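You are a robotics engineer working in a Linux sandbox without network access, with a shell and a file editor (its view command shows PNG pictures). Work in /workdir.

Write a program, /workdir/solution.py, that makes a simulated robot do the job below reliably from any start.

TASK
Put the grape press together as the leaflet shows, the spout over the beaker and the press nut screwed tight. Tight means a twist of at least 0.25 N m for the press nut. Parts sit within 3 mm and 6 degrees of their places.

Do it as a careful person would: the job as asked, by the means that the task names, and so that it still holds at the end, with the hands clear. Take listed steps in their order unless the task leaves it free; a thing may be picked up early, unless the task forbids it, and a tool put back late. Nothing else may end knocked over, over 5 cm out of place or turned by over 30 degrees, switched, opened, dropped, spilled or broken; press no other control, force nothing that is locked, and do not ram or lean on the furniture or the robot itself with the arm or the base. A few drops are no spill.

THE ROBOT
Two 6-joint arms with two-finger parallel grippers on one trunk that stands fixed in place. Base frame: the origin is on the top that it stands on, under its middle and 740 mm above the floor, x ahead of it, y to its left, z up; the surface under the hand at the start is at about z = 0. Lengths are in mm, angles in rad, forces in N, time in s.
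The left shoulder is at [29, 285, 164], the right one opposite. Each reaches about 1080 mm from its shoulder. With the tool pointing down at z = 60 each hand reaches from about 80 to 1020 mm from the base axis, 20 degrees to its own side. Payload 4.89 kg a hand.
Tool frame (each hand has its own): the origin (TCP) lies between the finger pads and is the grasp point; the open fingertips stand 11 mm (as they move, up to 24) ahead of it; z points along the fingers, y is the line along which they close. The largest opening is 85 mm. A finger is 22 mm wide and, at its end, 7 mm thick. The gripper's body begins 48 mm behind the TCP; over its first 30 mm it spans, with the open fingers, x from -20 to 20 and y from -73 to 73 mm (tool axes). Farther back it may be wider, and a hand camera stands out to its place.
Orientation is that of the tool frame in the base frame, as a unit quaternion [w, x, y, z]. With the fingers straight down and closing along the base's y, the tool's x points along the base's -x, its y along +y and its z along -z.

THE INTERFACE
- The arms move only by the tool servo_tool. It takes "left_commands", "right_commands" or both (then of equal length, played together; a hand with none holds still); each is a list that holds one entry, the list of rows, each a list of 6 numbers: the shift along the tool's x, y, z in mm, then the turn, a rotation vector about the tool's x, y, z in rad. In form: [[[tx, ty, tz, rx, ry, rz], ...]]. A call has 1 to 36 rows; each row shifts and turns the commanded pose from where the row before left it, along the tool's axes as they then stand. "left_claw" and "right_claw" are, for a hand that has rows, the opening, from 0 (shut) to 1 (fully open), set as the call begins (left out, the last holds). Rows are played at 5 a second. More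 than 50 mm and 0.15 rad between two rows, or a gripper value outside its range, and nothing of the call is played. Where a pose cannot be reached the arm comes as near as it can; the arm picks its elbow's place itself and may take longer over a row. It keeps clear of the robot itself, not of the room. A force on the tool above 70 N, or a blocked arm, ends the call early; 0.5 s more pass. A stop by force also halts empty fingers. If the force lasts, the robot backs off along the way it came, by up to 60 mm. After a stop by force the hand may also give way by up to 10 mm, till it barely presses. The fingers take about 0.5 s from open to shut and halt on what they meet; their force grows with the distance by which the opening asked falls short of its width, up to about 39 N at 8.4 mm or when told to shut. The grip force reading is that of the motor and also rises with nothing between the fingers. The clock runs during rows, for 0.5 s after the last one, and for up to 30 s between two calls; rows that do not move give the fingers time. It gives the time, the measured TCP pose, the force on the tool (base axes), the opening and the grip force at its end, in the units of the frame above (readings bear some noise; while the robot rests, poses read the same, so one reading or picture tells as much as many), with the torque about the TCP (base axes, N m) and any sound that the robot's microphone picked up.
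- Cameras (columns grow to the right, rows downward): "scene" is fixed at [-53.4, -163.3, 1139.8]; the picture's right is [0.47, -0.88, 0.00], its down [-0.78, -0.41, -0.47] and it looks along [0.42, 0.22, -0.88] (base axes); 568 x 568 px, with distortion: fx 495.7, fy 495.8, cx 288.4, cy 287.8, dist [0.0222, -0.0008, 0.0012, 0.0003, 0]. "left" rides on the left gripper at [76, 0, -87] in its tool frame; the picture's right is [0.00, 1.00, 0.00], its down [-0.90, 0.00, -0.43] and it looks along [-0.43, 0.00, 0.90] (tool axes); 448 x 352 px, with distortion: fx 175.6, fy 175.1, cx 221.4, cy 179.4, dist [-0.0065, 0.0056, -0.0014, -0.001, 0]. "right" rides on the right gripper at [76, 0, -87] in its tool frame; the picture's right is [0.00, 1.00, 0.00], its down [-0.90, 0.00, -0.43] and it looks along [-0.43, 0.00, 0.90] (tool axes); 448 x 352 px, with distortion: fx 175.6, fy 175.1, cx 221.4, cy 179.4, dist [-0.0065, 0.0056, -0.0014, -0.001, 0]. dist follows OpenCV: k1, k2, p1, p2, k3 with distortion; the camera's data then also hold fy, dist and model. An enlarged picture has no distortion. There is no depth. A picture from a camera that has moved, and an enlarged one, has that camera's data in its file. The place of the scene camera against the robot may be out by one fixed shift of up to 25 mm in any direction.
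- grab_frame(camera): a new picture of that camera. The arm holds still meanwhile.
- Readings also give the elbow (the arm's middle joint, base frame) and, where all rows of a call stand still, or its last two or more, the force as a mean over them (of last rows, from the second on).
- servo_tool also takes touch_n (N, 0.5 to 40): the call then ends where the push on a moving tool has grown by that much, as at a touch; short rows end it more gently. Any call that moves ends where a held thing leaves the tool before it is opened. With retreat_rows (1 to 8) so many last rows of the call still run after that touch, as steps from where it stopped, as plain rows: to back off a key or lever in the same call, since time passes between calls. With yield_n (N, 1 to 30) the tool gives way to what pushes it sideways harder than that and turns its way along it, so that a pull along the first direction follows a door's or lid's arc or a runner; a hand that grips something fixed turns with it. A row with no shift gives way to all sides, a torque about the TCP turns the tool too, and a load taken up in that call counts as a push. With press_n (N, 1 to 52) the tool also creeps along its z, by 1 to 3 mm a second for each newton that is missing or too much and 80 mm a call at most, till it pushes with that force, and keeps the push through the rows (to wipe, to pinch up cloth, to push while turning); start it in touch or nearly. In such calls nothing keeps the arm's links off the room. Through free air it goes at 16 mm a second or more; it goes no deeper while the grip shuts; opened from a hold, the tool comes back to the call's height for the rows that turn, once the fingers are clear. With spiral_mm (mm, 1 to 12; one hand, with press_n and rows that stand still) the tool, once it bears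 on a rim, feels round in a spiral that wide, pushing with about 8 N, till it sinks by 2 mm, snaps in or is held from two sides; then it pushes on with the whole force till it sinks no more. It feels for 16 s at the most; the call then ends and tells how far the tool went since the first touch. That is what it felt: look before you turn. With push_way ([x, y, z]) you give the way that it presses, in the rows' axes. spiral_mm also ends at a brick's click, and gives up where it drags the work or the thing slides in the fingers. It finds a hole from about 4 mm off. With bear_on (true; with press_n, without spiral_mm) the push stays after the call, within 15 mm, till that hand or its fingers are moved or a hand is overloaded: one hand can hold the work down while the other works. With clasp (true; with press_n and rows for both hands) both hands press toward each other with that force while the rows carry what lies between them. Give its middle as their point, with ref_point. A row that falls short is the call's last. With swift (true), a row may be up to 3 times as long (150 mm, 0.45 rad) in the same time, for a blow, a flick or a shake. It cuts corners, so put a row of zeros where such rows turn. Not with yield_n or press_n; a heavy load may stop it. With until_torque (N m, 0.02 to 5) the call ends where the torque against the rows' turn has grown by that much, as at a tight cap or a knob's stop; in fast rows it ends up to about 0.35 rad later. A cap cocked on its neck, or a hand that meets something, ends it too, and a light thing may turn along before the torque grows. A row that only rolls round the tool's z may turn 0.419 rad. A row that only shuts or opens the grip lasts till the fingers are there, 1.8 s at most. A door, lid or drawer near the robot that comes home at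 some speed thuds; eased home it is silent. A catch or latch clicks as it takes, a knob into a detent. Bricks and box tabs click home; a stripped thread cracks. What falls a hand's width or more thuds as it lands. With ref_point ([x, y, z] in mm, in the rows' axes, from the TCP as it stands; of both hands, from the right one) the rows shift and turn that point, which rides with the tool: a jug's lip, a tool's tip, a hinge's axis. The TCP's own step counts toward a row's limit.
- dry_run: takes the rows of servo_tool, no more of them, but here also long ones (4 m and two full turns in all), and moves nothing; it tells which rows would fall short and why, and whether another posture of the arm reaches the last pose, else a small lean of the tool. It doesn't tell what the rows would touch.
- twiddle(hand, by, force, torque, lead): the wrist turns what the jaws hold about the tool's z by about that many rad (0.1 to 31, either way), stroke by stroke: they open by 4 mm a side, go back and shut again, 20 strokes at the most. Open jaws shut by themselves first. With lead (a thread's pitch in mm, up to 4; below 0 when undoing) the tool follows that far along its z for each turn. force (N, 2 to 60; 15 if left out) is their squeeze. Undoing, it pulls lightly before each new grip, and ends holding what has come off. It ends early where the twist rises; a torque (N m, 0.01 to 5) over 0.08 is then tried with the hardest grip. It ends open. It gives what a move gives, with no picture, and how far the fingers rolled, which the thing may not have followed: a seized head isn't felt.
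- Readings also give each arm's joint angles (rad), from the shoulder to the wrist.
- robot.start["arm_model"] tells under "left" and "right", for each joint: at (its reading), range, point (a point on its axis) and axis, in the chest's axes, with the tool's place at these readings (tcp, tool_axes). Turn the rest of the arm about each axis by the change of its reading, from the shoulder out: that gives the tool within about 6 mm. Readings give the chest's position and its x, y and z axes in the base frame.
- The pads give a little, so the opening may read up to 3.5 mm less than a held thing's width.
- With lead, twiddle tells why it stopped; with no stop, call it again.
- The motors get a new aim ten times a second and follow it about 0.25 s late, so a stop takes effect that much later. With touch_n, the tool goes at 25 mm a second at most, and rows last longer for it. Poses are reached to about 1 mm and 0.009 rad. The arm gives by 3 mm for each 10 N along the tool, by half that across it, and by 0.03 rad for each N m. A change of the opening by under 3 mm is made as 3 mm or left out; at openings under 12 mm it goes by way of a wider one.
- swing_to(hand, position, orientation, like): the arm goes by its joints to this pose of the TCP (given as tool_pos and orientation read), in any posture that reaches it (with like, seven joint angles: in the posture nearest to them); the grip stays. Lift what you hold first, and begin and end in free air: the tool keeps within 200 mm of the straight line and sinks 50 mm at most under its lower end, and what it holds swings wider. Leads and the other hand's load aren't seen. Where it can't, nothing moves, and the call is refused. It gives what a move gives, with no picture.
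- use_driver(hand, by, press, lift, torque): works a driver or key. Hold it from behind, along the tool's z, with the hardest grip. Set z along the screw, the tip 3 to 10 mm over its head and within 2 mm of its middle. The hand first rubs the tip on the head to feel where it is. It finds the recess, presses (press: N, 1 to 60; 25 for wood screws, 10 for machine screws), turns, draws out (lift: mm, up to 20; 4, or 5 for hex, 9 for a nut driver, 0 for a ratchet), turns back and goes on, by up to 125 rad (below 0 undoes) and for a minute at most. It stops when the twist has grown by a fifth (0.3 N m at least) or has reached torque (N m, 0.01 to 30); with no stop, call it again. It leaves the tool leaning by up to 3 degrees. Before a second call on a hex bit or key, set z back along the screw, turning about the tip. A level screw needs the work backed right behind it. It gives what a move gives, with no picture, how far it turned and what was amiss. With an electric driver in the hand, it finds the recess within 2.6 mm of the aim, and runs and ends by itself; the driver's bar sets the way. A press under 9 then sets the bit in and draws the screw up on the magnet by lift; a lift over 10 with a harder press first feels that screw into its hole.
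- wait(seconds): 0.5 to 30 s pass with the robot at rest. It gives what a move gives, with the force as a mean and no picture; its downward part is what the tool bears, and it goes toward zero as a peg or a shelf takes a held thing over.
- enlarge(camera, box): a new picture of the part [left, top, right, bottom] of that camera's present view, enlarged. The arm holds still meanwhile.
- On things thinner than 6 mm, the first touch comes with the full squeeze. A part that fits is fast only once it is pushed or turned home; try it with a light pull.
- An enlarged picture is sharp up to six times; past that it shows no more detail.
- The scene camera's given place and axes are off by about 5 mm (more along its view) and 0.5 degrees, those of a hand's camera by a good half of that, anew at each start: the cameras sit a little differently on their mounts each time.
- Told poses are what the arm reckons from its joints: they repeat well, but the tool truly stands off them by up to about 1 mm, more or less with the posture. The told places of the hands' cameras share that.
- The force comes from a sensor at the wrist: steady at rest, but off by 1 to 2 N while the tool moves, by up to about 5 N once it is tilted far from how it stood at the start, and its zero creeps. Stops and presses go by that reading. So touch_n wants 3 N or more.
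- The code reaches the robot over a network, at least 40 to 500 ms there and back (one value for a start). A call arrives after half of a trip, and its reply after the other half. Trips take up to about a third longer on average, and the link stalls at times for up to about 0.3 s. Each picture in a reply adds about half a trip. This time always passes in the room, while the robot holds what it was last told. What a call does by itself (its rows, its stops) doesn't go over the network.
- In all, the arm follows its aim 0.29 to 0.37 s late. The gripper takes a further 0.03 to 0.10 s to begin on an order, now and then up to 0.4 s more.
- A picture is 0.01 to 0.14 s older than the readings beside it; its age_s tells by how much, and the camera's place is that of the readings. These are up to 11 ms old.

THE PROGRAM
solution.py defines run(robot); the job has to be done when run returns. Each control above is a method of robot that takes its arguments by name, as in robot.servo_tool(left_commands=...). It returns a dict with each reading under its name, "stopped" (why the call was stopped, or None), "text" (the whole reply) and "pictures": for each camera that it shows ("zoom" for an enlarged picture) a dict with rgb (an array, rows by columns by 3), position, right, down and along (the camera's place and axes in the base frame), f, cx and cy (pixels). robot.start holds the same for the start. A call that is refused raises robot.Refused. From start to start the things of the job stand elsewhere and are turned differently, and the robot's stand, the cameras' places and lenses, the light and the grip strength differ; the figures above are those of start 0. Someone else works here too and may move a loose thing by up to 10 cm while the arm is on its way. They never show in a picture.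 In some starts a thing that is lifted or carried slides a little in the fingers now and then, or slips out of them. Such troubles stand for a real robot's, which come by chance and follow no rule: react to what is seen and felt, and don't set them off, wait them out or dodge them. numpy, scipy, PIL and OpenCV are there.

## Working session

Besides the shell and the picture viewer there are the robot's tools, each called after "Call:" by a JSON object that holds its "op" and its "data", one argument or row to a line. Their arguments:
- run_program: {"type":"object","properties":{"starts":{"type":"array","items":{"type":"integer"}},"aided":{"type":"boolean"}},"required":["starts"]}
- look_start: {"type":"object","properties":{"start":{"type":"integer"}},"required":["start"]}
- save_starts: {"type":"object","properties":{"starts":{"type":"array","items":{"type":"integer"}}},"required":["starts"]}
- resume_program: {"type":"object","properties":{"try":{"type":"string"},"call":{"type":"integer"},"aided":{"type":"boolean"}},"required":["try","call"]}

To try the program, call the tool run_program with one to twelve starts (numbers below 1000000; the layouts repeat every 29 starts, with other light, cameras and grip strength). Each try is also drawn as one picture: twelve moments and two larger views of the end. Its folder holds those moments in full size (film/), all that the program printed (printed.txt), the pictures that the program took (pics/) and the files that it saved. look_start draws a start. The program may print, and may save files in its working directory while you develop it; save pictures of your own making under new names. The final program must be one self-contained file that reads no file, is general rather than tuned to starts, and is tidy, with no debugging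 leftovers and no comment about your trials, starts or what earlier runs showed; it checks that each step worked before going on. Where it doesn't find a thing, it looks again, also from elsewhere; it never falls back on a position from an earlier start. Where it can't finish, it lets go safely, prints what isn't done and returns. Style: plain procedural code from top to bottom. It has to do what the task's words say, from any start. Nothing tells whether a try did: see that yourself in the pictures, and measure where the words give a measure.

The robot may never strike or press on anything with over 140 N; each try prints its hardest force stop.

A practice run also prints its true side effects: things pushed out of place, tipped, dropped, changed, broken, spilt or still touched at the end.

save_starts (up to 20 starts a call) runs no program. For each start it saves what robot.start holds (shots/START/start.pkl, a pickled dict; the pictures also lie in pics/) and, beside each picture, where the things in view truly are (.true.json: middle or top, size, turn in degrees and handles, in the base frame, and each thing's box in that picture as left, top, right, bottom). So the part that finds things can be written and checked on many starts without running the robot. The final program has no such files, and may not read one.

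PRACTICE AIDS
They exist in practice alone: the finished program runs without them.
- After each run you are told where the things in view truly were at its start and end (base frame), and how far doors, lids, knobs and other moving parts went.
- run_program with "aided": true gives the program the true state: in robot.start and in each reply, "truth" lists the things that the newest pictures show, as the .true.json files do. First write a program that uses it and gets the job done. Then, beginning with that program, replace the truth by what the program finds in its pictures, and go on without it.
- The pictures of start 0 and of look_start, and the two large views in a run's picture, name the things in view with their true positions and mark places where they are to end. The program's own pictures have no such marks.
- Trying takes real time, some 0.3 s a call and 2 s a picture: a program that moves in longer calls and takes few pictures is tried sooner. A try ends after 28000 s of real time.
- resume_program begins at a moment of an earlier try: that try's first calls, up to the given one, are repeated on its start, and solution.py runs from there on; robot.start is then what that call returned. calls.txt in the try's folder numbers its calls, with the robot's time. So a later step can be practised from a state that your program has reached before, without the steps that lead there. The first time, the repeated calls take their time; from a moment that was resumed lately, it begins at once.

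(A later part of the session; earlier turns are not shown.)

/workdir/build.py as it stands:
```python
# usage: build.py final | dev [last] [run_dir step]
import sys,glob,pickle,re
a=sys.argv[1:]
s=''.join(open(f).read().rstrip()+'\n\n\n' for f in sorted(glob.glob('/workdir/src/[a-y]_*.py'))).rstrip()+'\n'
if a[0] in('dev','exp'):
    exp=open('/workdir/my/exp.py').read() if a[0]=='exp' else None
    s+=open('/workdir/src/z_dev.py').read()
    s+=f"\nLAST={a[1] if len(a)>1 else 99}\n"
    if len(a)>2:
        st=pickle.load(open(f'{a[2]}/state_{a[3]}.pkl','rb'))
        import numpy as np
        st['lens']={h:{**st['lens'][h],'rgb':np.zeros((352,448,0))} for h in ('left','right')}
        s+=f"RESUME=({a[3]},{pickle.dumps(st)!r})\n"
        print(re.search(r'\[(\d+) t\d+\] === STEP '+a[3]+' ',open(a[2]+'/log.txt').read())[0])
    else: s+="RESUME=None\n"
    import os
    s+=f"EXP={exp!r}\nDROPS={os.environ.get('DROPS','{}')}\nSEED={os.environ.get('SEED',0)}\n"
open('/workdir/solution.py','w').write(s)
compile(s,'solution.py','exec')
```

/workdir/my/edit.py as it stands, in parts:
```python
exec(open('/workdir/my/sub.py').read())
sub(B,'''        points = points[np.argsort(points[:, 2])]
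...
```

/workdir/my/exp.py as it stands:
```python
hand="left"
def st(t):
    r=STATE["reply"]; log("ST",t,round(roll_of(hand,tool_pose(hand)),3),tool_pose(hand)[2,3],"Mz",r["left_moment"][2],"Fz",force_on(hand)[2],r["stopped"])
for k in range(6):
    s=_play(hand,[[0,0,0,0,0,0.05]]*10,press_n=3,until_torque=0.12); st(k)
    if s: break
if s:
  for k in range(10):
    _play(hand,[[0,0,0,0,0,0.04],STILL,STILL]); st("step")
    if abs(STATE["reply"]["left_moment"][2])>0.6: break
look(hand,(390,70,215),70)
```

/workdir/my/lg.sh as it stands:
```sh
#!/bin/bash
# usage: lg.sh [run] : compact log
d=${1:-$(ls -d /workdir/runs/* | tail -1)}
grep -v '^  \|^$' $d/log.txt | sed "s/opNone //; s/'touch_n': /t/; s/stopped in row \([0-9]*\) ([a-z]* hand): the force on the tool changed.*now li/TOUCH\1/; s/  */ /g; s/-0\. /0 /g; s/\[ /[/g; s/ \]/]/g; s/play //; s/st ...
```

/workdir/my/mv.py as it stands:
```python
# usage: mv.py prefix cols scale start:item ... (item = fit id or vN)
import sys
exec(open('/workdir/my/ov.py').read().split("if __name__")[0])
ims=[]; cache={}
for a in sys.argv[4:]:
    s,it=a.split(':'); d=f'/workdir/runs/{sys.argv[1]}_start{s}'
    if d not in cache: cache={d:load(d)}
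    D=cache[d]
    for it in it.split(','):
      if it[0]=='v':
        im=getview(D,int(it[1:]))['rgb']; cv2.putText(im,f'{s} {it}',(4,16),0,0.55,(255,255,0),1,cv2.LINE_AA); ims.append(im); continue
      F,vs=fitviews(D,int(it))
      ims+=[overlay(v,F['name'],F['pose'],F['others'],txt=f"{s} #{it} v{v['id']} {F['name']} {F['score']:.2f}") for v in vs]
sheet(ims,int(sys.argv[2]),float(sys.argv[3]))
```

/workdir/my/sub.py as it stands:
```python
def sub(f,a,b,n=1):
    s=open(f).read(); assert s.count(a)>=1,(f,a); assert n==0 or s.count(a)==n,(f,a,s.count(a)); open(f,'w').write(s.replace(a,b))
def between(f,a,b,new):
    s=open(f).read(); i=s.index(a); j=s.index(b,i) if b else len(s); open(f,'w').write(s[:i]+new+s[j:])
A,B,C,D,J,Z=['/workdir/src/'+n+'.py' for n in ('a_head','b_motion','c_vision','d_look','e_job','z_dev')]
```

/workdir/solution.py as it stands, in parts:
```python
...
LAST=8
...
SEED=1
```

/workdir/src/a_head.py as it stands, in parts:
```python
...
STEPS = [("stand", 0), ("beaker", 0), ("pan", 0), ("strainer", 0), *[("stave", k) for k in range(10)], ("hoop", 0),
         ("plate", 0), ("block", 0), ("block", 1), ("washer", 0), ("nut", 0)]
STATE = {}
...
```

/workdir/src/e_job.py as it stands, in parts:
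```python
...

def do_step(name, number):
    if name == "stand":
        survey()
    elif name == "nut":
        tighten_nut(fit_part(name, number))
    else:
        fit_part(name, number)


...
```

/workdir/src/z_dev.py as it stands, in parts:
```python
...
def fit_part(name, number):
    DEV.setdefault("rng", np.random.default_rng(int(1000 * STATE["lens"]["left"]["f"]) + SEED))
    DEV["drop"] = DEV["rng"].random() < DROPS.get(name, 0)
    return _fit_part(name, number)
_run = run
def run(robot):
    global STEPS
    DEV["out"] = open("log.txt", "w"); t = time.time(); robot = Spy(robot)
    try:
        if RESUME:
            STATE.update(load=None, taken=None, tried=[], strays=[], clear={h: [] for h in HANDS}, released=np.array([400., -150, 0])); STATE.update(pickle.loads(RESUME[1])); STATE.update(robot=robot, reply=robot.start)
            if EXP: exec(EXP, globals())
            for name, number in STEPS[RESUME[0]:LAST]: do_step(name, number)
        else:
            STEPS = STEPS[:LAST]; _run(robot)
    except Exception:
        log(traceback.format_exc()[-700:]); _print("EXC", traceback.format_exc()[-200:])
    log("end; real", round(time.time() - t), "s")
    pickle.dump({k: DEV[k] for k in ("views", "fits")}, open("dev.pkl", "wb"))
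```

View /workdir/my/v.png

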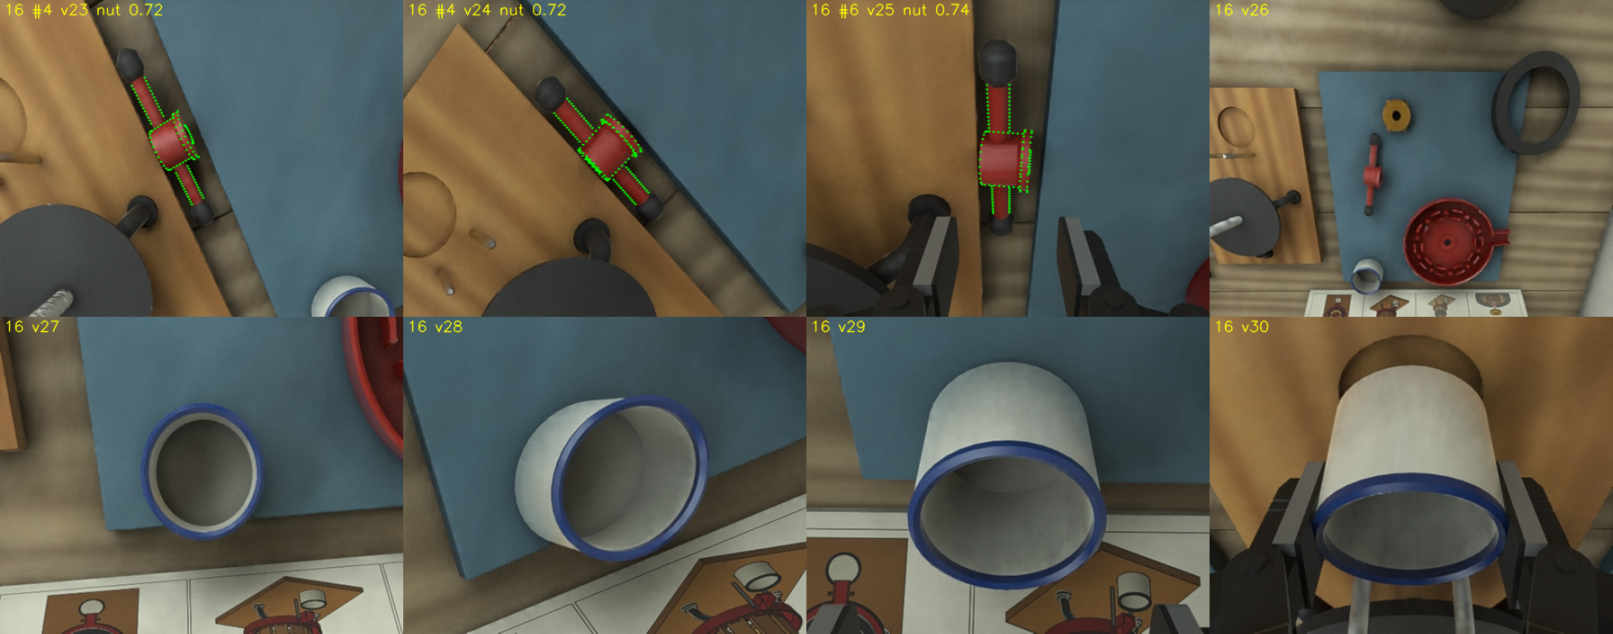

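```bash
cd /workdir && python3 - <<'E'
exec(open('my/sub.py').read())
sub(Z,'int(1000 * STATE["lens"]["left"]["f"]) + SEED','int(STATE["lens"]["left"]["rgb"].sum()) + int(10 * STATE["stand"]["left"][0, 3]) + SEED')
sub(Z,'''def do_step(name, number):
''','''def do_step(name, number):
    if STEPS.index((name, number)) >= LAST: raise RuntimeError("last step of the test")
''')
sub(Z,'STEPS = STEPS[:LAST]; _run(robot)','_run(robot)')
E
DROPS='{"stave":0.1,"beaker":0.1,"pan":0.1,"strainer":0.1,"hoop":0.1,"plate":0.1,"block":0.1,"washer":0.1,"nut":0.1}' SEED=1 python3 build.py dev && rm -rf src_035 && cp -r src src_035
```

```text
(no output)
```

Call:
{"op": "run_program", "data": {
  "starts": [16,30,31,32,33,35,36,37]
}}

```text
start 16: the program ran to its end; ended at 1369 s after 1019 calls; force stops 0; side effects: none; picture: runs/035_start16/film.png
truly, at the start (base frame, mm): press stand middle [350.0, 70.0, 112.0], turned -90.0 degrees; juice pan middle [442.0, 411.0, 27.0], turned -174.0 degrees; top hoop middle [239.0, 513.0, 18.0], turned -165.0 degrees; enamel beaker middle [503.0, 252.0, 38.0], turned 71.0 degrees; thrust washer middle [250.0, 310.0, 25.0], turned -90.0 degrees; stave middle [436.0, -98.0, 64.0], turned -89.0 degrees; stave middle [437.0, -154.0, 64.0], turned -89.0 degrees; stave middle [438.0, -210.0, 64.0], turned -89.0 degrees; stave middle [439.0, -266.0, 64.0], turned -89.0 degrees; stave middle [440.0, -322.0, 64.0], turned -89.0 degrees; stave middle [491.0, -97.0, 64.0], turned -89.0 degrees; stave middle [492.0, -153.0, 64.0], turned -89.0 degrees; stave middle [493.0, -209.0, 64.0], turned -89.0 degrees; stave middle [494.0, -265.0, 64.0], turned -89.0 degrees; stave middle [495.0, -321.0, 64.0], turned -89.0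 degrees; strainer disc middle [334.0, -131.0, 23.0], turned 159.0 degrees
truly, at the end (base frame, mm): press stand middle [350.0, 70.0, 112.0], turned -90.0 degrees; juice pan middle [375.0, 71.0, 87.0], turned -90.0 degrees; enamel beaker middle [264.0, 70.0, 39.0], turned 69.0 degrees; thrust washer middle [250.0, 310.0, 25.0], turned -90.0 degrees; stave middle [436.0, -98.0, 64.0], turned -89.0 degrees; stave middle [437.0, -154.0, 64.0], turned -89.0 degrees; stave middle [478.0, -42.0, 5.0], turned -89.0 degrees; stave middle [432.0, 102.0, 129.0], turned -53.0 degrees; stave middle [442.0, 71.0, 129.0], turned 91.0 degrees; stave middle [432.0, 40.0, 129.0], turned -126.0 degrees; stave middle [406.0, 21.0, 129.0], turned -162.0 degrees; stave middle [374.0, 21.0, 129.0], turned 162.0 degrees; stave middle [348.0, 40.0, 129.0], turned -54.0 degrees; stave middle [337.0, 70.0, 129.0], turned -90.0 degrees; strainer disc middle [390.0, 70.0, 92.0], turned -140.0 degrees; pressing plate middle [343.0, -297.0, 42.0], turned 175.0 degrees
stave: dropped for a test
stave: dropped for a test
stave: the fingers met something beside the stave
stave: the fingers missed the stave
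stave: the fingers met something beside the stave
stave: the fingers missed the stave
stave: the fingers met something beside the stave
stave: the fingers met something beside the stave
stave: the fingers met something beside the stave
stave: the fingers met something beside the stave
stave: the fingers met something beside the stave
stave: the fingers met something beside the stave
stave: the fingers met something beside the stave
Stopped: the stave could not be put in its place. Not done: stave, stave, stave, hoop, plate, block, block, wa

start 30: the program ran to its end; ended at 1792 s after 1127 calls; force stops 0; side effects: none; picture: runs/035_start30/film.png
truly, at the start (base frame, mm): press stand middle [350.0, 70.0, 112.0], turned -90.0 degrees; juice pan middle [434.0, 394.0, 27.0], turned 0.0 degrees; top hoop middle [204.0, 467.0, 19.0], turned 93.0 degrees; enamel beaker middle [496.0, 220.0, 38.0], turned -72.0 degrees; thrust washer middle [244.0, 304.0, 25.0], turned -90.0 degrees; stave middle [457.0, -95.0, 64.0], turned -85.0 degrees; stave middle [462.0, -150.0, 64.0], turned -85.0 degrees; stave middle [467.0, -206.0, 64.0], turned -85.0 degrees; stave middle [472.0, -262.0, 64.0], turned -85.0 degrees; stave middle [477.0, -318.0, 64.0], turned -85.0 degrees; stave middle [512.0, -90.0, 64.0], turned -85.0 degrees; stave middle [517.0, -146.0, 64.0], turned -85.0 degrees; stave middle [522.0, -201.0, 64.0], turned -85.0 degrees; stave middle [527.0, -257.0, 64.0], turned -85.0 degrees; stave middle [532.0, -313.0, 64.0], turned -85.0 degrees; strainer disc middle [365.0, -130.0, 23.0], turned -85.0 degrees
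truly, at the end (base frame, mm): press stand middle [350.0, 68.0, 112.0], turned -91.0 degrees; juice pan middle [375.0, 68.0, 87.0], turned -90.0 degrees; enamel beaker middle [264.0, 69.0, 39.0], turned -74.0 degrees; thrust washer middle [244.0, 304.0, 25.0], turned -90.0 degrees; stave middle [461.0, -94.0, 64.0], turned -85.0 degrees; stave middle [475.0, -198.0, 64.0], turned -85.0 degrees; stave middle [462.0, -207.0, 64.0], turned -85.0 degrees; stave middle [489.0, -152.0, 27.0], turned -164.0 degrees; stave middle [442.0, 67.0, 129.0], turned 90.0 degrees; stave middle [432.0, 36.0, 129.0], turned -126.0 degrees; stave middle [406.0, 17.0, 129.0], turned -162.0 degrees; stave middle [373.0, 18.0, 129.0], turned 161.0 degrees; stave middle [347.0, 37.0, 129.0], turned 126.0 degrees; stave middle [338.0, 68.0, 129.0], turned 90.0 degrees; strainer disc middle [390.0, 67.0, 92.0], turned -23.0 degrees; pressing plate middle [385.0, -306.0, 42.0], turned 26.0 degrees
pan: the pan is no longer where it was
pan: the pan has turned or slid in the fingers
stave: dropped for a test
stave: the right hand was stopped in row 4 (right hand): the arm was blocked (forearm on something outside); t
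stave: the stave is not seen in the fingers
stave: the left hand cannot reach that far
stave: the stave would not go on
stave: the stave is not seen in the fingers
stave: the left hand cannot reach that far
stave: neither hand can take it
stave: the fingers missed the stave
stave: neither hand can take it
Stopped: the stave could not be put in its place. Not done: stave, stave, stave, stave, hoop, plate, block, bl

start 31: the program ran to its end; ended at 1258 s after 813 calls; force stops 0; side effects: none; picture: runs/035_start31/film.png
truly, at the start (base frame, mm): press stand middle [347.0, 87.0, 112.0], turned -92.0 degrees; juice pan middle [442.0, 414.0, 27.0], turned -3.0 degrees; top hoop middle [247.0, 486.0, 23.0], turned -87.0 degrees; enamel beaker middle [495.0, 274.0, 38.0], turned 103.0 degrees; thrust washer middle [247.0, 336.0, 25.0], turned -93.0 degrees; stave middle [442.0, -120.0, 64.0], turned -100.0 degrees; stave middle [432.0, -175.0, 64.0], turned -100.0 degrees; stave middle [422.0, -230.0, 64.0], turned -100.0 degrees; stave middle [412.0, -285.0, 64.0], turned -100.0 degrees; stave middle [402.0, -340.0, 64.0], turned -100.0 degrees; stave middle [496.0, -130.0, 64.0], turned -100.0 degrees; stave middle [486.0, -185.0, 64.0], turned -100.0 degrees; stave middle [476.0, -240.0, 64.0], turned -100.0 degrees; stave middle [466.0, -295.0, 64.0], turned -100.0 degrees; stave middle [456.0, -350.0, 64.0], turned -100.0 degrees; strainer disc middle [358.0, -138.0, 23.0], turned -79.0 degrees
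truly, at the end (base frame, mm): press stand middle [347.0, 86.0, 112.0], turned -92.0 degrees; juice pan middle [373.0, 85.0, 87.0], turned -92.0 degrees; top hoop middle [387.0, 85.0, 173.0], turned -101.0 degrees; enamel beaker middle [262.0, 89.0, 39.0], turned -47.0 degrees; thrust washer middle [387.0, 85.0, 201.0], turned -141.0 degrees; stave middle [346.0, 117.0, 129.0], turned -128.0 degrees; stave middle [373.0, 134.0, 129.0], turned -164.0 degrees; stave middle [406.0, 134.0, 129.0], turned 160.0 degrees; stave middle [431.0, 113.0, 129.0], turned -56.0 degrees; stave middle [440.0, 82.0, 129.0], turned -92.0 degrees; stave middle [428.0, 52.0, 129.0], turned -128.0 degrees; stave middle [402.0, 34.0, 129.0], turned -164.0 degrees; stave middle [369.0, 35.0, 129.0], turned 160.0 degrees; stave middle [343.0, 55.0, 129.0], turned -56.0 degrees; stave middle [335.0, 86.0, 129.0], turned -92.0 degrees; strainer disc middle [387.0, 85.0, 91.0], turned -15.0 degrees
beaker: dropped for a test
block: dropped for a test
The press is put together and its nut is tight.

start 32: the program ran to its end; ended at 1352 s after 766 calls; force stops 0; side effects: none; picture: runs/035_start32/film.png
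truly, at the start (base frame, mm): press stand middle [350.0, 70.0, 112.0], turned -90.0 degrees; juice pan middle [445.0, 383.0, 27.0], turned -2.0 degrees; top hoop middle [258.0, 498.0, 19.0], turned -104.0 degrees; enamel beaker middle [444.0, 219.0, 38.0], turned -6.0 degrees; thrust washer middle [253.0, 299.0, 25.0], turned -92.0 degrees; stave middle [440.0, -98.0, 64.0], turned -90.0 degrees; stave middle [440.0, -154.0, 64.0], turned -90.0 degrees; stave middle [440.0, -210.0, 64.0], turned -90.0 degrees; stave middle [440.0, -266.0, 64.0], turned -90.0 degrees; stave middle [440.0, -322.0, 64.0], turned -90.0 degrees; stave middle [495.0, -98.0, 64.0], turned -90.0 degrees; stave middle [495.0, -154.0, 64.0], turned -90.0 degrees; stave middle [495.0, -210.0, 64.0], turned -90.0 degrees; stave middle [495.0, -266.0, 64.0], turned -90.0 degrees; stave middle [495.0, -322.0, 64.0], turned -90.0 degrees; strainer disc middle [345.0, -125.0, 23.0], turned -90.0 degrees
truly, at the end (base frame, mm): press stand middle [350.0, 70.0, 112.0], turned -90.0 degrees; juice pan middle [375.0, 70.0, 87.0], turned -90.0 degrees; top hoop middle [391.0, 71.0, 173.0], turned -152.0 degrees; enamel beaker middle [265.0, 71.0, 39.0], turned 180.0 degrees; thrust washer middle [390.0, 71.0, 201.0], turned -124.0 degrees; stave middle [347.0, 100.0, 129.0], turned -126.0 degrees; stave middle [373.0, 119.0, 129.0], turned -162.0 degrees; stave middle [405.0, 119.0, 129.0], turned 162.0 degrees; stave middle [432.0, 101.0, 129.0], turned -54.0 degrees; stave middle [443.0, 70.0, 129.0], turned 90.0 degrees; stave middle [432.0, 39.0, 129.0], turned -126.0 degrees; stave middle [406.0, 20.0, 129.0], turned -161.0 degrees; stave middle [374.0, 20.0, 129.0], turned 163.0 degrees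; stave middle [348.0, 39.0, 129.0], turned -54.0 degrees; stave middle [338.0, 69.0, 129.0], turned 91.0 degrees; strainer disc middle [390.0, 70.0, 91.0], turned -23.0 degrees
beaker: the beaker is not seen in the fingers
plate: dropped for a test
The press is put together and its nut is tight.

start 33: the program ran to its end; ended at 1326 s after 899 calls; force stops 0; side effects: none; picture: runs/035_start33/film.png
truly, at the start (base frame, mm): press stand middle [355.0, 90.0, 112.0], turned -90.0 degrees; juice pan middle [444.0, 427.0, 27.0], turned -1.0 degrees; top hoop middle [229.0, 472.0, 23.0], turned 82.0 degrees; enamel beaker middle [480.0, 268.0, 38.0], turned -91.0 degrees; thrust washer middle [252.0, 342.0, 25.0], turned -91.0 degrees; stave middle [429.0, -92.0, 64.0], turned -83.0 degrees; stave middle [436.0, -148.0, 64.0], turned -83.0 degrees; stave middle [442.0, -203.0, 64.0], turned -83.0 degrees; stave middle [449.0, -259.0, 64.0], turned -83.0 degrees; stave middle [456.0, -314.0, 64.0], turned -83.0 degrees; stave middle [483.0, -85.0, 64.0], turned -83.0 degrees; stave middle [490.0, -141.0, 64.0], turned -83.0 degrees; stave middle [497.0, -197.0, 64.0], turned -83.0 degrees; stave middle [504.0, -252.0, 64.0], turned -83.0 degrees; stave middle [511.0, -308.0, 64.0], turned -83.0 degrees; strainer disc middle [338.0, -131.0, 23.0], turned -83.0 degrees
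truly, at the end (base frame, mm): press stand middle [291.0, 97.0, 112.0], turned -90.0 degrees; juice pan middle [315.0, 96.0, 87.0], turned -90.0 degrees; top hoop middle [331.0, 96.0, 173.0], turned 0.0 degrees; enamel beaker middle [205.0, 97.0, 39.0], turned -96.0 degrees; thrust washer middle [331.0, 97.0, 201.0], turned -108.0 degrees; stave middle [288.0, 127.0, 129.0], turned -126.0 degrees; stave middle [314.0, 146.0, 129.0], turned -162.0 degrees; stave middle [346.0, 146.0, 129.0], turned 162.0 degrees; stave middle [372.0, 127.0, 129.0], turned 127.0 degrees; stave middle [383.0, 96.0, 129.0], turned 90.0 degrees; stave middle [373.0, 66.0, 129.0], turned -126.0 degrees; stave middle [347.0, 46.0, 129.0], turned -162.0 degrees; stave middle [314.0, 46.0, 129.0], turned 163.0 degrees; stave middle [288.0, 65.0, 129.0], turned 126.0 degrees; stave middle [278.0, 96.0, 129.0], turned 91.0 degrees; strainer disc middle [331.0, 97.0, 91.0], turned -143.0 degrees
strainer: the right hand was stopped in row 3 (right hand): the held thing left the tool; the commanded pose i
strainer: the right hand was stopped in row 3 (right hand): the held thing left the tool; the commanded pose i
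block: dropped for a test
nut: the left hand was stopped in row 3 (left hand): the held thing left the tool; the commanded pose is now t
The press is put together and its nut is tight.

start 35: the program ran to its end; ended at 1947 s after 1224 calls; force stops 0; side effects: none; picture: runs/035_start35/film.png
truly, at the start (base frame, mm): press stand middle [391.0, 134.0, 112.0], turned -88.0 degrees; juice pan middle [440.0, 462.0, 27.0], turned -2.0 degrees; top hoop middle [220.0, 524.0, 21.0], turned -43.0 degrees; enamel beaker middle [497.0, 280.0, 38.0], turned -165.0 degrees; thrust washer middle [248.0, 377.0, 25.0], turned -92.0 degrees; stave middle [440.0, -48.0, 64.0], turned -90.0 degrees; stave middle [440.0, -104.0, 64.0], turned -90.0 degrees; stave middle [440.0, -160.0, 64.0], turned -90.0 degrees; stave middle [440.0, -216.0, 64.0], turned -90.0 degrees; stave middle [440.0, -272.0, 64.0], turned -90.0 degrees; stave middle [495.0, -48.0, 64.0], turned -90.0 degrees; stave middle [495.0, -104.0, 64.0], turned -90.0 degrees; stave middle [495.0, -160.0, 64.0], turned -90.0 degrees; stave middle [495.0, -216.0, 64.0], turned -90.0 degrees; stave middle [495.0, -272.0, 64.0], turned -90.0 degrees; strainer disc middle [345.0, -75.0, 23.0], turned -90.0 degrees
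truly, at the end (base frame, mm): press stand middle [391.0, 134.0, 112.0], turned -89.0 degrees; juice pan middle [416.0, 134.0, 87.0], turned -88.0 degrees; top hoop middle [431.0, 135.0, 173.0], turned -127.0 degrees; enamel beaker middle [305.0, 132.0, 39.0], turned -164.0 degrees; thrust washer middle [430.0, 135.0, 201.0], turned -132.0 degrees; stave middle [413.0, 184.0, 129.0], turned -160.0 degrees; stave middle [445.0, 184.0, 129.0], turned -15.0 degrees; stave middle [388.0, 163.0, 129.0], turned -124.0 degrees; stave middle [472.0, 166.0, 129.0], turned -52.0 degrees; stave middle [483.0, 136.0, 129.0], turned -88.0 degrees; stave middle [474.0, 105.0, 129.0], turned -124.0 degrees; stave middle [449.0, 85.0, 129.0], turned -160.0 degrees; stave middle [417.0, 84.0, 129.0], turned 164.0 degrees; stave middle [390.0, 102.0, 129.0], turned -52.0 degrees; stave middle [379.0, 132.0, 129.0], turned -88.0 degrees; strainer disc middle [430.0, 135.0, 91.0], turned -21.0 degrees
stave: dropped for a test
washer: dropped for a test
The press is put together and its nut is tight.

start 36: the program ran to its end; ended at 2242 s after 1271 calls; force stops 0; side effects: none; picture: runs/035_start36/film.png
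truly, at the start (base frame, mm): press stand middle [350.0, 70.0, 112.0], turned -90.0 degrees; juice pan middle [447.0, 414.0, 27.0], turned -178.0 degrees; top hoop middle [233.0, 495.0, 19.0], turned -159.0 degrees; enamel beaker middle [479.0, 242.0, 38.0], turned -87.0 degrees; thrust washer middle [246.0, 299.0, 25.0], turned -87.0 degrees; stave middle [432.0, -92.0, 64.0], turned -83.0 degrees; stave middle [439.0, -147.0, 64.0], turned -83.0 degrees; stave middle [446.0, -203.0, 64.0], turned -83.0 degrees; stave middle [453.0, -258.0, 64.0], turned -83.0 degrees; stave middle [460.0, -314.0, 64.0], turned -83.0 degrees; stave middle [487.0, -85.0, 64.0], turned -83.0 degrees; stave middle [494.0, -141.0, 64.0], turned -83.0 degrees; stave middle [501.0, -196.0, 64.0], turned -83.0 degrees; stave middle [508.0, -252.0, 64.0], turned -83.0 degrees; stave middle [515.0, -307.0, 64.0], turned -83.0 degrees; strainer disc middle [341.0, -130.0, 23.0], turned -83.0 degrees
truly, at the end (base frame, mm): press stand middle [350.0, 70.0, 112.0], turned -90.0 degrees; juice pan middle [375.0, 70.0, 87.0], turned -90.0 degrees; top hoop middle [371.0, 128.0, 138.0], turned 166.0 degrees; enamel beaker middle [264.0, 70.0, 39.0], turned -88.0 degrees; thrust washer middle [246.0, 299.0, 25.0], turned -87.0 degrees; stave middle [374.0, 119.0, 129.0], turned -161.0 degrees; stave middle [404.0, 119.0, 129.0], turned 162.0 degrees; stave middle [432.0, 100.0, 129.0], turned -53.0 degrees; stave middle [442.0, 70.0, 129.0], turned 90.0 degrees; stave middle [433.0, 39.0, 129.0], turned -126.0 degrees; stave middle [349.0, 101.0, 129.0], turned -127.0 degrees; stave middle [407.0, 19.0, 129.0], turned -162.0 degrees; stave middle [374.0, 20.0, 129.0], turned 163.0 degrees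; stave middle [348.0, 38.0, 129.0], turned 127.0 degrees; stave middle [338.0, 69.0, 129.0], turned 90.0 degrees; strainer disc middle [390.0, 69.0, 92.0], turned -68.0 degrees
strainer: dropped for a test
stave: dropped for a test
stave: the fingers met something beside the stave
hoop: dropped for a test
hoop: the hoop was not found
hoop: the hoop was not found
hoop: the hoop was not found
hoop: the hoop was not found
hoop: the hoop was not found
hoop: the hoop was not found
hoop: the hoop was not found
hoop: the hoop was not found
hoop: the hoop was not found
hoop: the hoop was not found
hoop: the hoop was not found
Stopped: the hoop could not be put in its place. Not done: hoop, plate, block, block, washer, nut.

start 37: the program ran to its end; ended at 1172 s after 773 calls; force stops 0; side effects: none; picture: runs/035_start37/film.png
truly, at the start (base frame, mm): press stand middle [339.0, 83.0, 112.0], turned -97.0 degrees; juice pan middle [421.0, 416.0, 27.0], turned 1.0 degrees; top hoop middle [234.0, 480.0, 23.0], turned -116.0 degrees; enamel beaker middle [462.0, 258.0, 38.0], turned -89.0 degrees; thrust washer middle [232.0, 324.0, 25.0], turned -89.0 degrees; stave middle [440.0, -107.0, 64.0], turned -90.0 degrees; stave middle [440.0, -163.0, 64.0], turned -90.0 degrees; stave middle [440.0, -219.0, 64.0], turned -90.0 degrees; stave middle [440.0, -275.0, 64.0], turned -90.0 degrees; stave middle [439.0, -331.0, 64.0], turned -90.0 degrees; stave middle [495.0, -107.0, 64.0], turned -90.0 degrees; stave middle [495.0, -163.0, 64.0], turned -90.0 degrees; stave middle [495.0, -219.0, 64.0], turned -90.0 degrees; stave middle [495.0, -275.0, 64.0], turned -90.0 degrees; stave middle [494.0, -331.0, 64.0], turned -90.0 degrees; strainer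 disc middle [345.0, -133.0, 23.0], turned -90.0 degrees
truly, at the end (base frame, mm): press stand middle [339.0, 83.0, 112.0], turned -97.0 degrees; juice pan middle [364.0, 80.0, 87.0], turned -98.0 degrees; top hoop middle [378.0, 78.0, 173.0], turned -149.0 degrees; enamel beaker middle [254.0, 94.0, 39.0], turned -99.0 degrees; thrust washer middle [379.0, 79.0, 201.0], turned -144.0 degrees; stave middle [341.0, 114.0, 129.0], turned -134.0 degrees; stave middle [370.0, 129.0, 129.0], turned -171.0 degrees; stave middle [402.0, 125.0, 129.0], turned 154.0 degrees; stave middle [425.0, 102.0, 129.0], turned -62.0 degrees; stave middle [431.0, 70.0, 129.0], turned 82.0 degrees; stave middle [416.0, 41.0, 129.0], turned -134.0 degrees; stave middle [388.0, 26.0, 129.0], turned -170.0 degrees; stave middle [356.0, 31.0, 129.0], turned 154.0 degrees; stave middle [332.0, 53.0, 129.0], turned -62.0 degrees; stave middle [326.0, 85.0, 129.0], turned 84.0 degrees; strainer disc middle [379.0, 78.0, 91.0], turned 68.0 degrees
strainer: the strainer is no longer where it was
The press is put together and its nut is tight.
```

```bash
cd /workdir; cat > my/ev.sh <<'E'
#!/bin/bash
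# usage: ev.sh run start from_step [to_step]
/workdir/my/lg.sh /workdir/runs/$1_start$2 | sed -n "/=== STEP $3 /,/=== STEP ${4:-$(($3+1))} /p" | grep -E "${PAT:-STEP|PRINT|DROP|plan |stray|count|RECOVER|GOFAIL}" | sed 's/ cpu[0-9.]*//; s/ strain0.0//' | cut -c1-${W:-190}
E
chmod +x my/ev.sh; my/ev.sh 035 16 4 20 | grep -v "^\S* \S* plan right stave c[23]"
```

```text
[192 t275] === STEP 4 stave 0
[204 t296] DROP stave row 21 of 30 [374.8 -48.3 265.8]
[205 t298] PRINT stave: dropped for a test
[205 t298] RECOVER right stave load 22.8 [360. -14.2 265.6] from [493.5 -321.3 13.8]
[227 t321] count 9 fitted 0 v 57 0.70 0.75 0.71 0.62 0.67 0.71 0.72 0.67 0.63
[238 t336] stray#34 v[61, 62, 63] 0.48[371. -43. 49.]t3 0.35[367. -41. 71.]t9 0.30[372. -44. 28.]t4
[247 t345] stray#35 v[64, 65, 66] 0.59[371. -43. 49.]t3 0.41[403. -99. 86.]t20 0.39[370. -41. 70.]t2
[247 t345] stray_near [360.1 -14.2] [371.3 -42.6 50.3] tilt3 wide0.00 [0.73, 0.75, 0.82]
[275 t382] === STEP 5 stave 1
[304 t423] === STEP 6 stave 2
[334 t463] === STEP 7 stave 3
[363 t503] === STEP 8 stave 4
[391 t538] === STEP 9 stave 5
[419 t580] === STEP 10 stave 6
[447 t616] === STEP 11 stave 7
[459 t634] DROP stave row 11 of 26 [425.8 -72.8 317.9]
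[460 t635] PRINT stave: dropped for a test
[460 t635] RECOVER right stave load 22.8 [422.5 -38. 329.8] from [437.9 -208.8 13.4]
[481 t658] count 0 fitted 7 v 114 
[492 t673] stray#83 v[118, 119, 120] 0.75[476. -43. 6.]t88 0.54[485. -42. 26.]t58 0.45[475. -58. -11.]t94
[501 t682] stray#84 v[121, 122, 123] 0.72[478. -42. 6.]t90 0.36[438. -98. 88.]t178 0.36[500. -41. 4.]t80
[501 t682] stray_near [422.5 -38.] [477.9 -42. 6.4] tilt90 wide-0.04 [0.63, 0.67, 0.66]
[503 t682] plan right stave STOPGAP c15.1 dry2 at[527.6 -42. 29.8] z[-0.5 0. -0.8] roll0.3 put[412.3 -98.2 113.3] z[0.8 0. -0.5] roll0.5
[509 t697] PRINT stave: the fingers met something beside the stave
[509 t697] RECOVER right stave 37.3 [527.1 -41. 36.8] from None
[529 t720] count 0 fitted 7 v 129 
[540 t734] stray#90 v[133, 134, 135] 0.72[477. -43. 7.]t90 0.44[476. -48. 27.]t80 0.41[457. -43. 4.]t79
[549 t743] stray#91 v[136, 137, 138] 0.72[478. -42. 6.]t90 0.38[436. -98. 63.]t1 0.36[477. -45. 26.]t111
[549 t743] stray_near [477.9 -42.] [478.1 -41.9 6.7] tilt90 wide-0.00 [0.66, 0.6, 0.65]
[551 t743] plan right stave STOPGAP c15.9 dry2 at[546.2 -40.8 25.3] z[-0.9 0 -0.5] roll0.2 put[475.5 -265.3 131.6] z[0.5 0. -0.9] roll0.1
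[559 t760] PRINT stave: the fingers missed the stave
[559 t760] RECOVER right stave 0.0 [546.7 -40.2 25.3] from None
[580 t786] count 0 fitted 7 v 144 
[591 t801] stray#97 v[148, 149, 150] 0.71[478. -43. 5.]t90 0.46[474. -48. 25.]t101 0.42[457. -44. 3.]t81
[600 t810] stray#98 v[151, 152, 153] 0.68[478. -41. 8.]t87 0.36[458. -41. 5.]t102 0.35[499. -41. 4.]t80
[600 t810] stray_near [478.1 -41.9] [477.6 -40.8 6.1] tilt89 wide-0.16 [0.51, 0.5, 0.71]
[609 t817] plan left stave STOPGAP c18.2 dry9 at[520.9 -44.1 28.1] z[-0.3 0.2 -0.9] roll-0.6 put[376.8 -189. 41.8] z[-0.3 0.2 -0.9] roll-0.3
[614 t828] PRINT stave: the fingers met something beside the stave
[614 t828] RECOVER left stave 37.3 [519.9 -47.9 41.4] from None
[635 t852] count 0 fitted 7 v 159 
[646 t867] stray#104 v[163, 164, 165] 0.71[477. -43. 8.]t90 0.44[486. -41. 27.]t58 0.41[457. -44. 6.]t78
[655 t875] stray#105 v[166, 167, 168] 0.71[478. -42. 5.]t91 0.41[481. -44. 29.]t60 0.36[436. -98. 86.]t180
[655 t875] stray_near [477.6 -40.8] [477.7 -42. 6.8] tilt90 wide0.05 [0.62, 0.62, 0.65]
[662 t883] plan right stave STOPGAP c19.4 dry7 at[545.8 -41.8 25.1] z[-0.9 0. -0.5] roll0.1 put[476.6 -322.1 131.8] z[0.5 0. -0.9] roll-0.1
[668 t894] PRINT stave: the fingers missed the stave
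[668 t894] RECOVER right stave 0.0 [546.4 -41.8 25.] from None
[689 t919] count 0 fitted 7 v 174 
[700 t934] stray#111 v[178, 179, 180] 0.71[477. -43. 6.]t89 0.45[477. -47. 26.]t92 0.41[457. -43. 3.]t98
[709 t942] stray#112 v[181, 182, 183] 0.70[478. -42. 6.]t88 0.37[482. -44. 32.]t57 0.36[500. -41. 5.]t79
[709 t942] stray_near [477.7 -42.] [477.7 -42. 6.1] tilt90 wide-0.02 [0.64, 0.66, 0.61]
[711 t942] plan right stave STOPGAP c16.8 dry2 at[512.8 -41.1 27.1] z[0 0 -1.] roll0.5 put[369.8 -124.8 39.6] z[0. 0. -1.] roll-0.1
[718 t958] PRINT stave: the fingers met something beside the stave
[718 t958] RECOVER right stave 37.3 [510. -40.8 36.4] from None
[738 t981] count 0 fitted 7 v 189 
[749 t995] stray#118 v[193, 194, 195] 0.71[478. -43. 6.]t90 0.45[476. -47. 26.]t84 0.41[457. -44. 5.]t78
[758 t1004] stray#119 v[196, 197, 198] 0.73[478. -42. 6.]t89 0.38[503. -42. 4.]t80 0.36[436. -98. 62.]t1
[758 t1004] stray_near [477.7 -42.] [477.6 -42.5 5.2] tilt90 wide-0.18 [0.8, 0.68, 0.48]
[763 t1012] plan left stave STOPGAP c18.3 dry5 at[520.4 -37.6 27.9] z[-0.3 -0.2 -0.9] roll2.7 strain0.6 put[297.7 -143.7 41.8] z[0.3 0 -0.9] roll-1.1
[770 t1027] PRINT stave: the fingers met something beside the stave
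[770 t1027] RECOVER left stave 37.3 [521.3 -36.9 33.6] from None
[791 t1054] count 0 fitted 7 v 204 
[802 t1069] stray#125 v[208, 209, 210] 0.71[477. -43. 7.]t91 0.45[478. -47. 27.]t84 0.41[457. -43. 4.]t80
[811 t1078] stray#126 v[211, 212, 213] 0.69[478. -42. 5.]t90 0.41[481. -43. 25.]t63 0.36[458. -41. 6.]t104
[811 t1078] stray_near [477.6 -42.5] [477.9 -41.5 6.] tilt91 wide-0.09 [0.51, 0.6, 0.64]
[815 t1086] plan left stave STOPGAP c16.9 dry4 at[527.6 -43. 29.5] z[-0.5 0.1 -0.8] roll2.6 strain0.4 put[413.8 -210.2 113.5] z[0.8 0. -0.5] roll2.2
[820 t1098] PRINT stave: the fingers met something beside the stave
[820 t1098] RECOVER left stave 37.3 [527.9 -43.6 37.] from None
[841 t1126] count 0 fitted 7 v 219 
[852 t1141] stray#132 v[223, 224, 225] 0.71[477. -43. 6.]t90 0.46[484. -41. 25.]t59 0.42[456. -43. 3.]t82
[861 t1150] stray#133 v[226, 227, 228] 0.72[478. -42. 5.]t90 0.41[481. -44. 28.]t61 0.36[498. -42. 6.]t77
[861 t1150] stray_near [477.9 -41.5] [477.9 -42.1 6.2] tilt90 wide-0.03 [0.64, 0.64, 0.71]
[863 t1150] plan right stave STOPGAP c17.7 dry2 at[532.4 -41.7 28.6] z[-0.7 0. -0.8] roll0.2 put[469. -153.9 118.2] z[0.7 0. -0.7] roll0.3
[868 t1164] PRINT stave: the fingers met something beside the stave
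[868 t1164] RECOVER right stave 37.6 [532. -42.3 34.4] from None
[888 t1188] count 0 fitted 7 v 234 
[899 t1202] stray#139 v[238, 239, 240] 0.71[477. -43. 5.]t90 0.46[476. -50. 26.]t68 0.42[492. -39. 32.]t133
[908 t1212] stray#140 v[241, 242, 243] 0.72[477. -42. 6.]t91 0.40[481. -44. 29.]t60 0.36[499. -41. 4.]t79
[908 t1212] stray_near [477.9 -42.1] [477.6 -42.2 6.] tilt90 wide-0.02 [0.68, 0.63, 0.61]
[910 t1212] plan right stave STOPGAP c19.7 dry2 at[532.1 -40.8 28.4] z[-0.7 0 -0.8] roll0.3 put[468. -97.2 118.2] z[0.7 0. -0.7] roll0.4
[916 t1227] PRINT stave: the fingers met something beside the stave
[916 t1227] RECOVER right stave 37.0 [532.5 -40.7 32.9] from None
[936 t1250] count 0 fitted 7 v 249 
[947 t1265] stray#146 v[253, 254, 255] 0.71[477. -43. 6.]t90 0.45[476. -49. 27.]t100 0.42[457. -44. 3.]t99
[956 t1273] stray#147 v[256, 257, 258] 0.72[478. -42. 4.]t90 0.38[481. -44. 30.]t59 0.37[500. -41. 4.]t80
[956 t1273] stray_near [477.6 -42.2] [477.4 -41.8 4.2] tilt89 wide0.02 [0.61, 0.65, 0.59]
[959 t1281] plan left stave STOPGAP c18.6 dry3 at[512.7 -41.5 24.8] z[0 0. -1.] roll2.5 strain0.1 put[309.3 -160.6 39.6] z[0 0 -1.] roll-1.5
[966 t1295] PRINT stave: the fingers met something beside the stave
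[966 t1295] RECOVER left stave 37.3 [511.6 -42.3 37.2] from None
[987 t1324] count 0 fitted 7 v 264 
[998 t1338] stray#153 v[268, 269, 270] 0.72[477. -43. 6.]t91 0.46[485. -41. 25.]t59 0.41[457. -43. 4.]t80
[1007 t1347] stray#154 v[271, 272, 273] 0.71[478. -42. 6.]t92 0.38[436. -98. 63.]t1 0.36[498. -42. 5.]t78
[1007 t1347] stray_near [477.4 -41.8] [477.8 -42.1 5.7] tilt90 wide-0.00 [0.63, 0.62, 0.64]
[1009 t1347] plan right stave STOPGAP c18.8 dry2 at[512.7 -41.6 26.9] z[0. 0. -1.] roll0.5 put[375.2 -142.4 39.6] z[0 0. -1.] roll0.4
[1016 t1363] PRINT stave: the fingers met something beside the stave
[1016 t1363] RECOVER right stave 37.3 [510.9 -41.8 36.9] from None
[1018 t1367] PRINT Stopped: the stave could not be put in its place. Not done: stave, stave, stave, hoop, plate, block, block, washer, nut.
```

```bash
cd /workdir && my/lg.sh runs/035_start16 | sed -n '/^\[503 /,/^\[529 /p;/^\[551 /,/^\[559 /p' | cut -c1-200; python3 my/mv.py 035 4 0.9 16:v113,v114,v115,v116,84,v124,v139 
```

```text
[503 t682] plan right stave STOPGAP c15.1 dry2 cpu1.3 at[527.6 -42. 29.8] z[-0.5 0. -0.8] roll0.3 strain0.0 put[412.3 -98.2 113.3] z[0.8 0. -0.5] roll0.5
[506 t692] fit#85 stave v[124] s0.68 [427.6 -42.3 3.6] tilt88.4 d[-0.5 2.6 -0.2] rv[1.3 0.2 -0.1]
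[508 t695] settle n2 [0.1 0 0.2] [0.7 -0.4 -4.4]
[509 t697] right n5 {t5.0} -> [527.1 -41. 36.8] F[1.4 0.6 0.8] w37.3 g0.3 TOUCH5
[509 t697] PRINT stave: the fingers met something beside the stave
[509 t697] RECOVER right stave 37.3 [527.1 -41. 36.8] from None
[515 t703] fit#86 stand v[126] s0.82 [389.3 69.5 -0.1] tilt0.1 d[-0.4 -0.2 0] rv[0 0. -0.]
[518 t706] fit#87 stave v[125, 127] s0.13 [404.8 120.5 78.8] tilt3.4 d[-0.4 -0.4 0.4] rv[-3.2 1.3 1.1]
[520 t710] fit#88 rack v[128] s0.52 [464.3 -209.6 13.1] tilt0.1 d[-20.7 -3.6 -0.9] rv[-0.1 0 8.9]
[520 t710] fit#89 bars v[128] s0.89 [464.7 -209.6 13.4] tilt0.3 d[-20.6 -4. -0.6] rv[0.2 0. 9.]
[529 t720] count 0 fitted 7 v 129 
[551 t743] plan right stave STOPGAP c15.9 dry2 cpu1.1 at[546.2 -40.8 25.3] z[-0.9 0 -0.5] roll0.2 strain0.0 put[475.5 -265.3 131.6] z[0.5 0. -0.9] roll0.1
[554 t753] fit#92 stave v[139] s0.85 [428.3 -42.5 6.] tilt89.5 d[-0.2 0.4 0.2] rv[0.1 0.2 0.1]
[557 t757] settle n3 [-0.7 -0.7 -0.6] [-0.5 4.2 4.5]
[558 t759] right n4 {t5.0} -> [546.7 -40.2 25.3] F[0.1 0.8 -0.7] w37.6 g0.1 
[559 t760] right n1 op0.0 {} -> [546.7 -40.2 25.3] F[0.1 1.1 -0.6] w0.0 g23.9 
```

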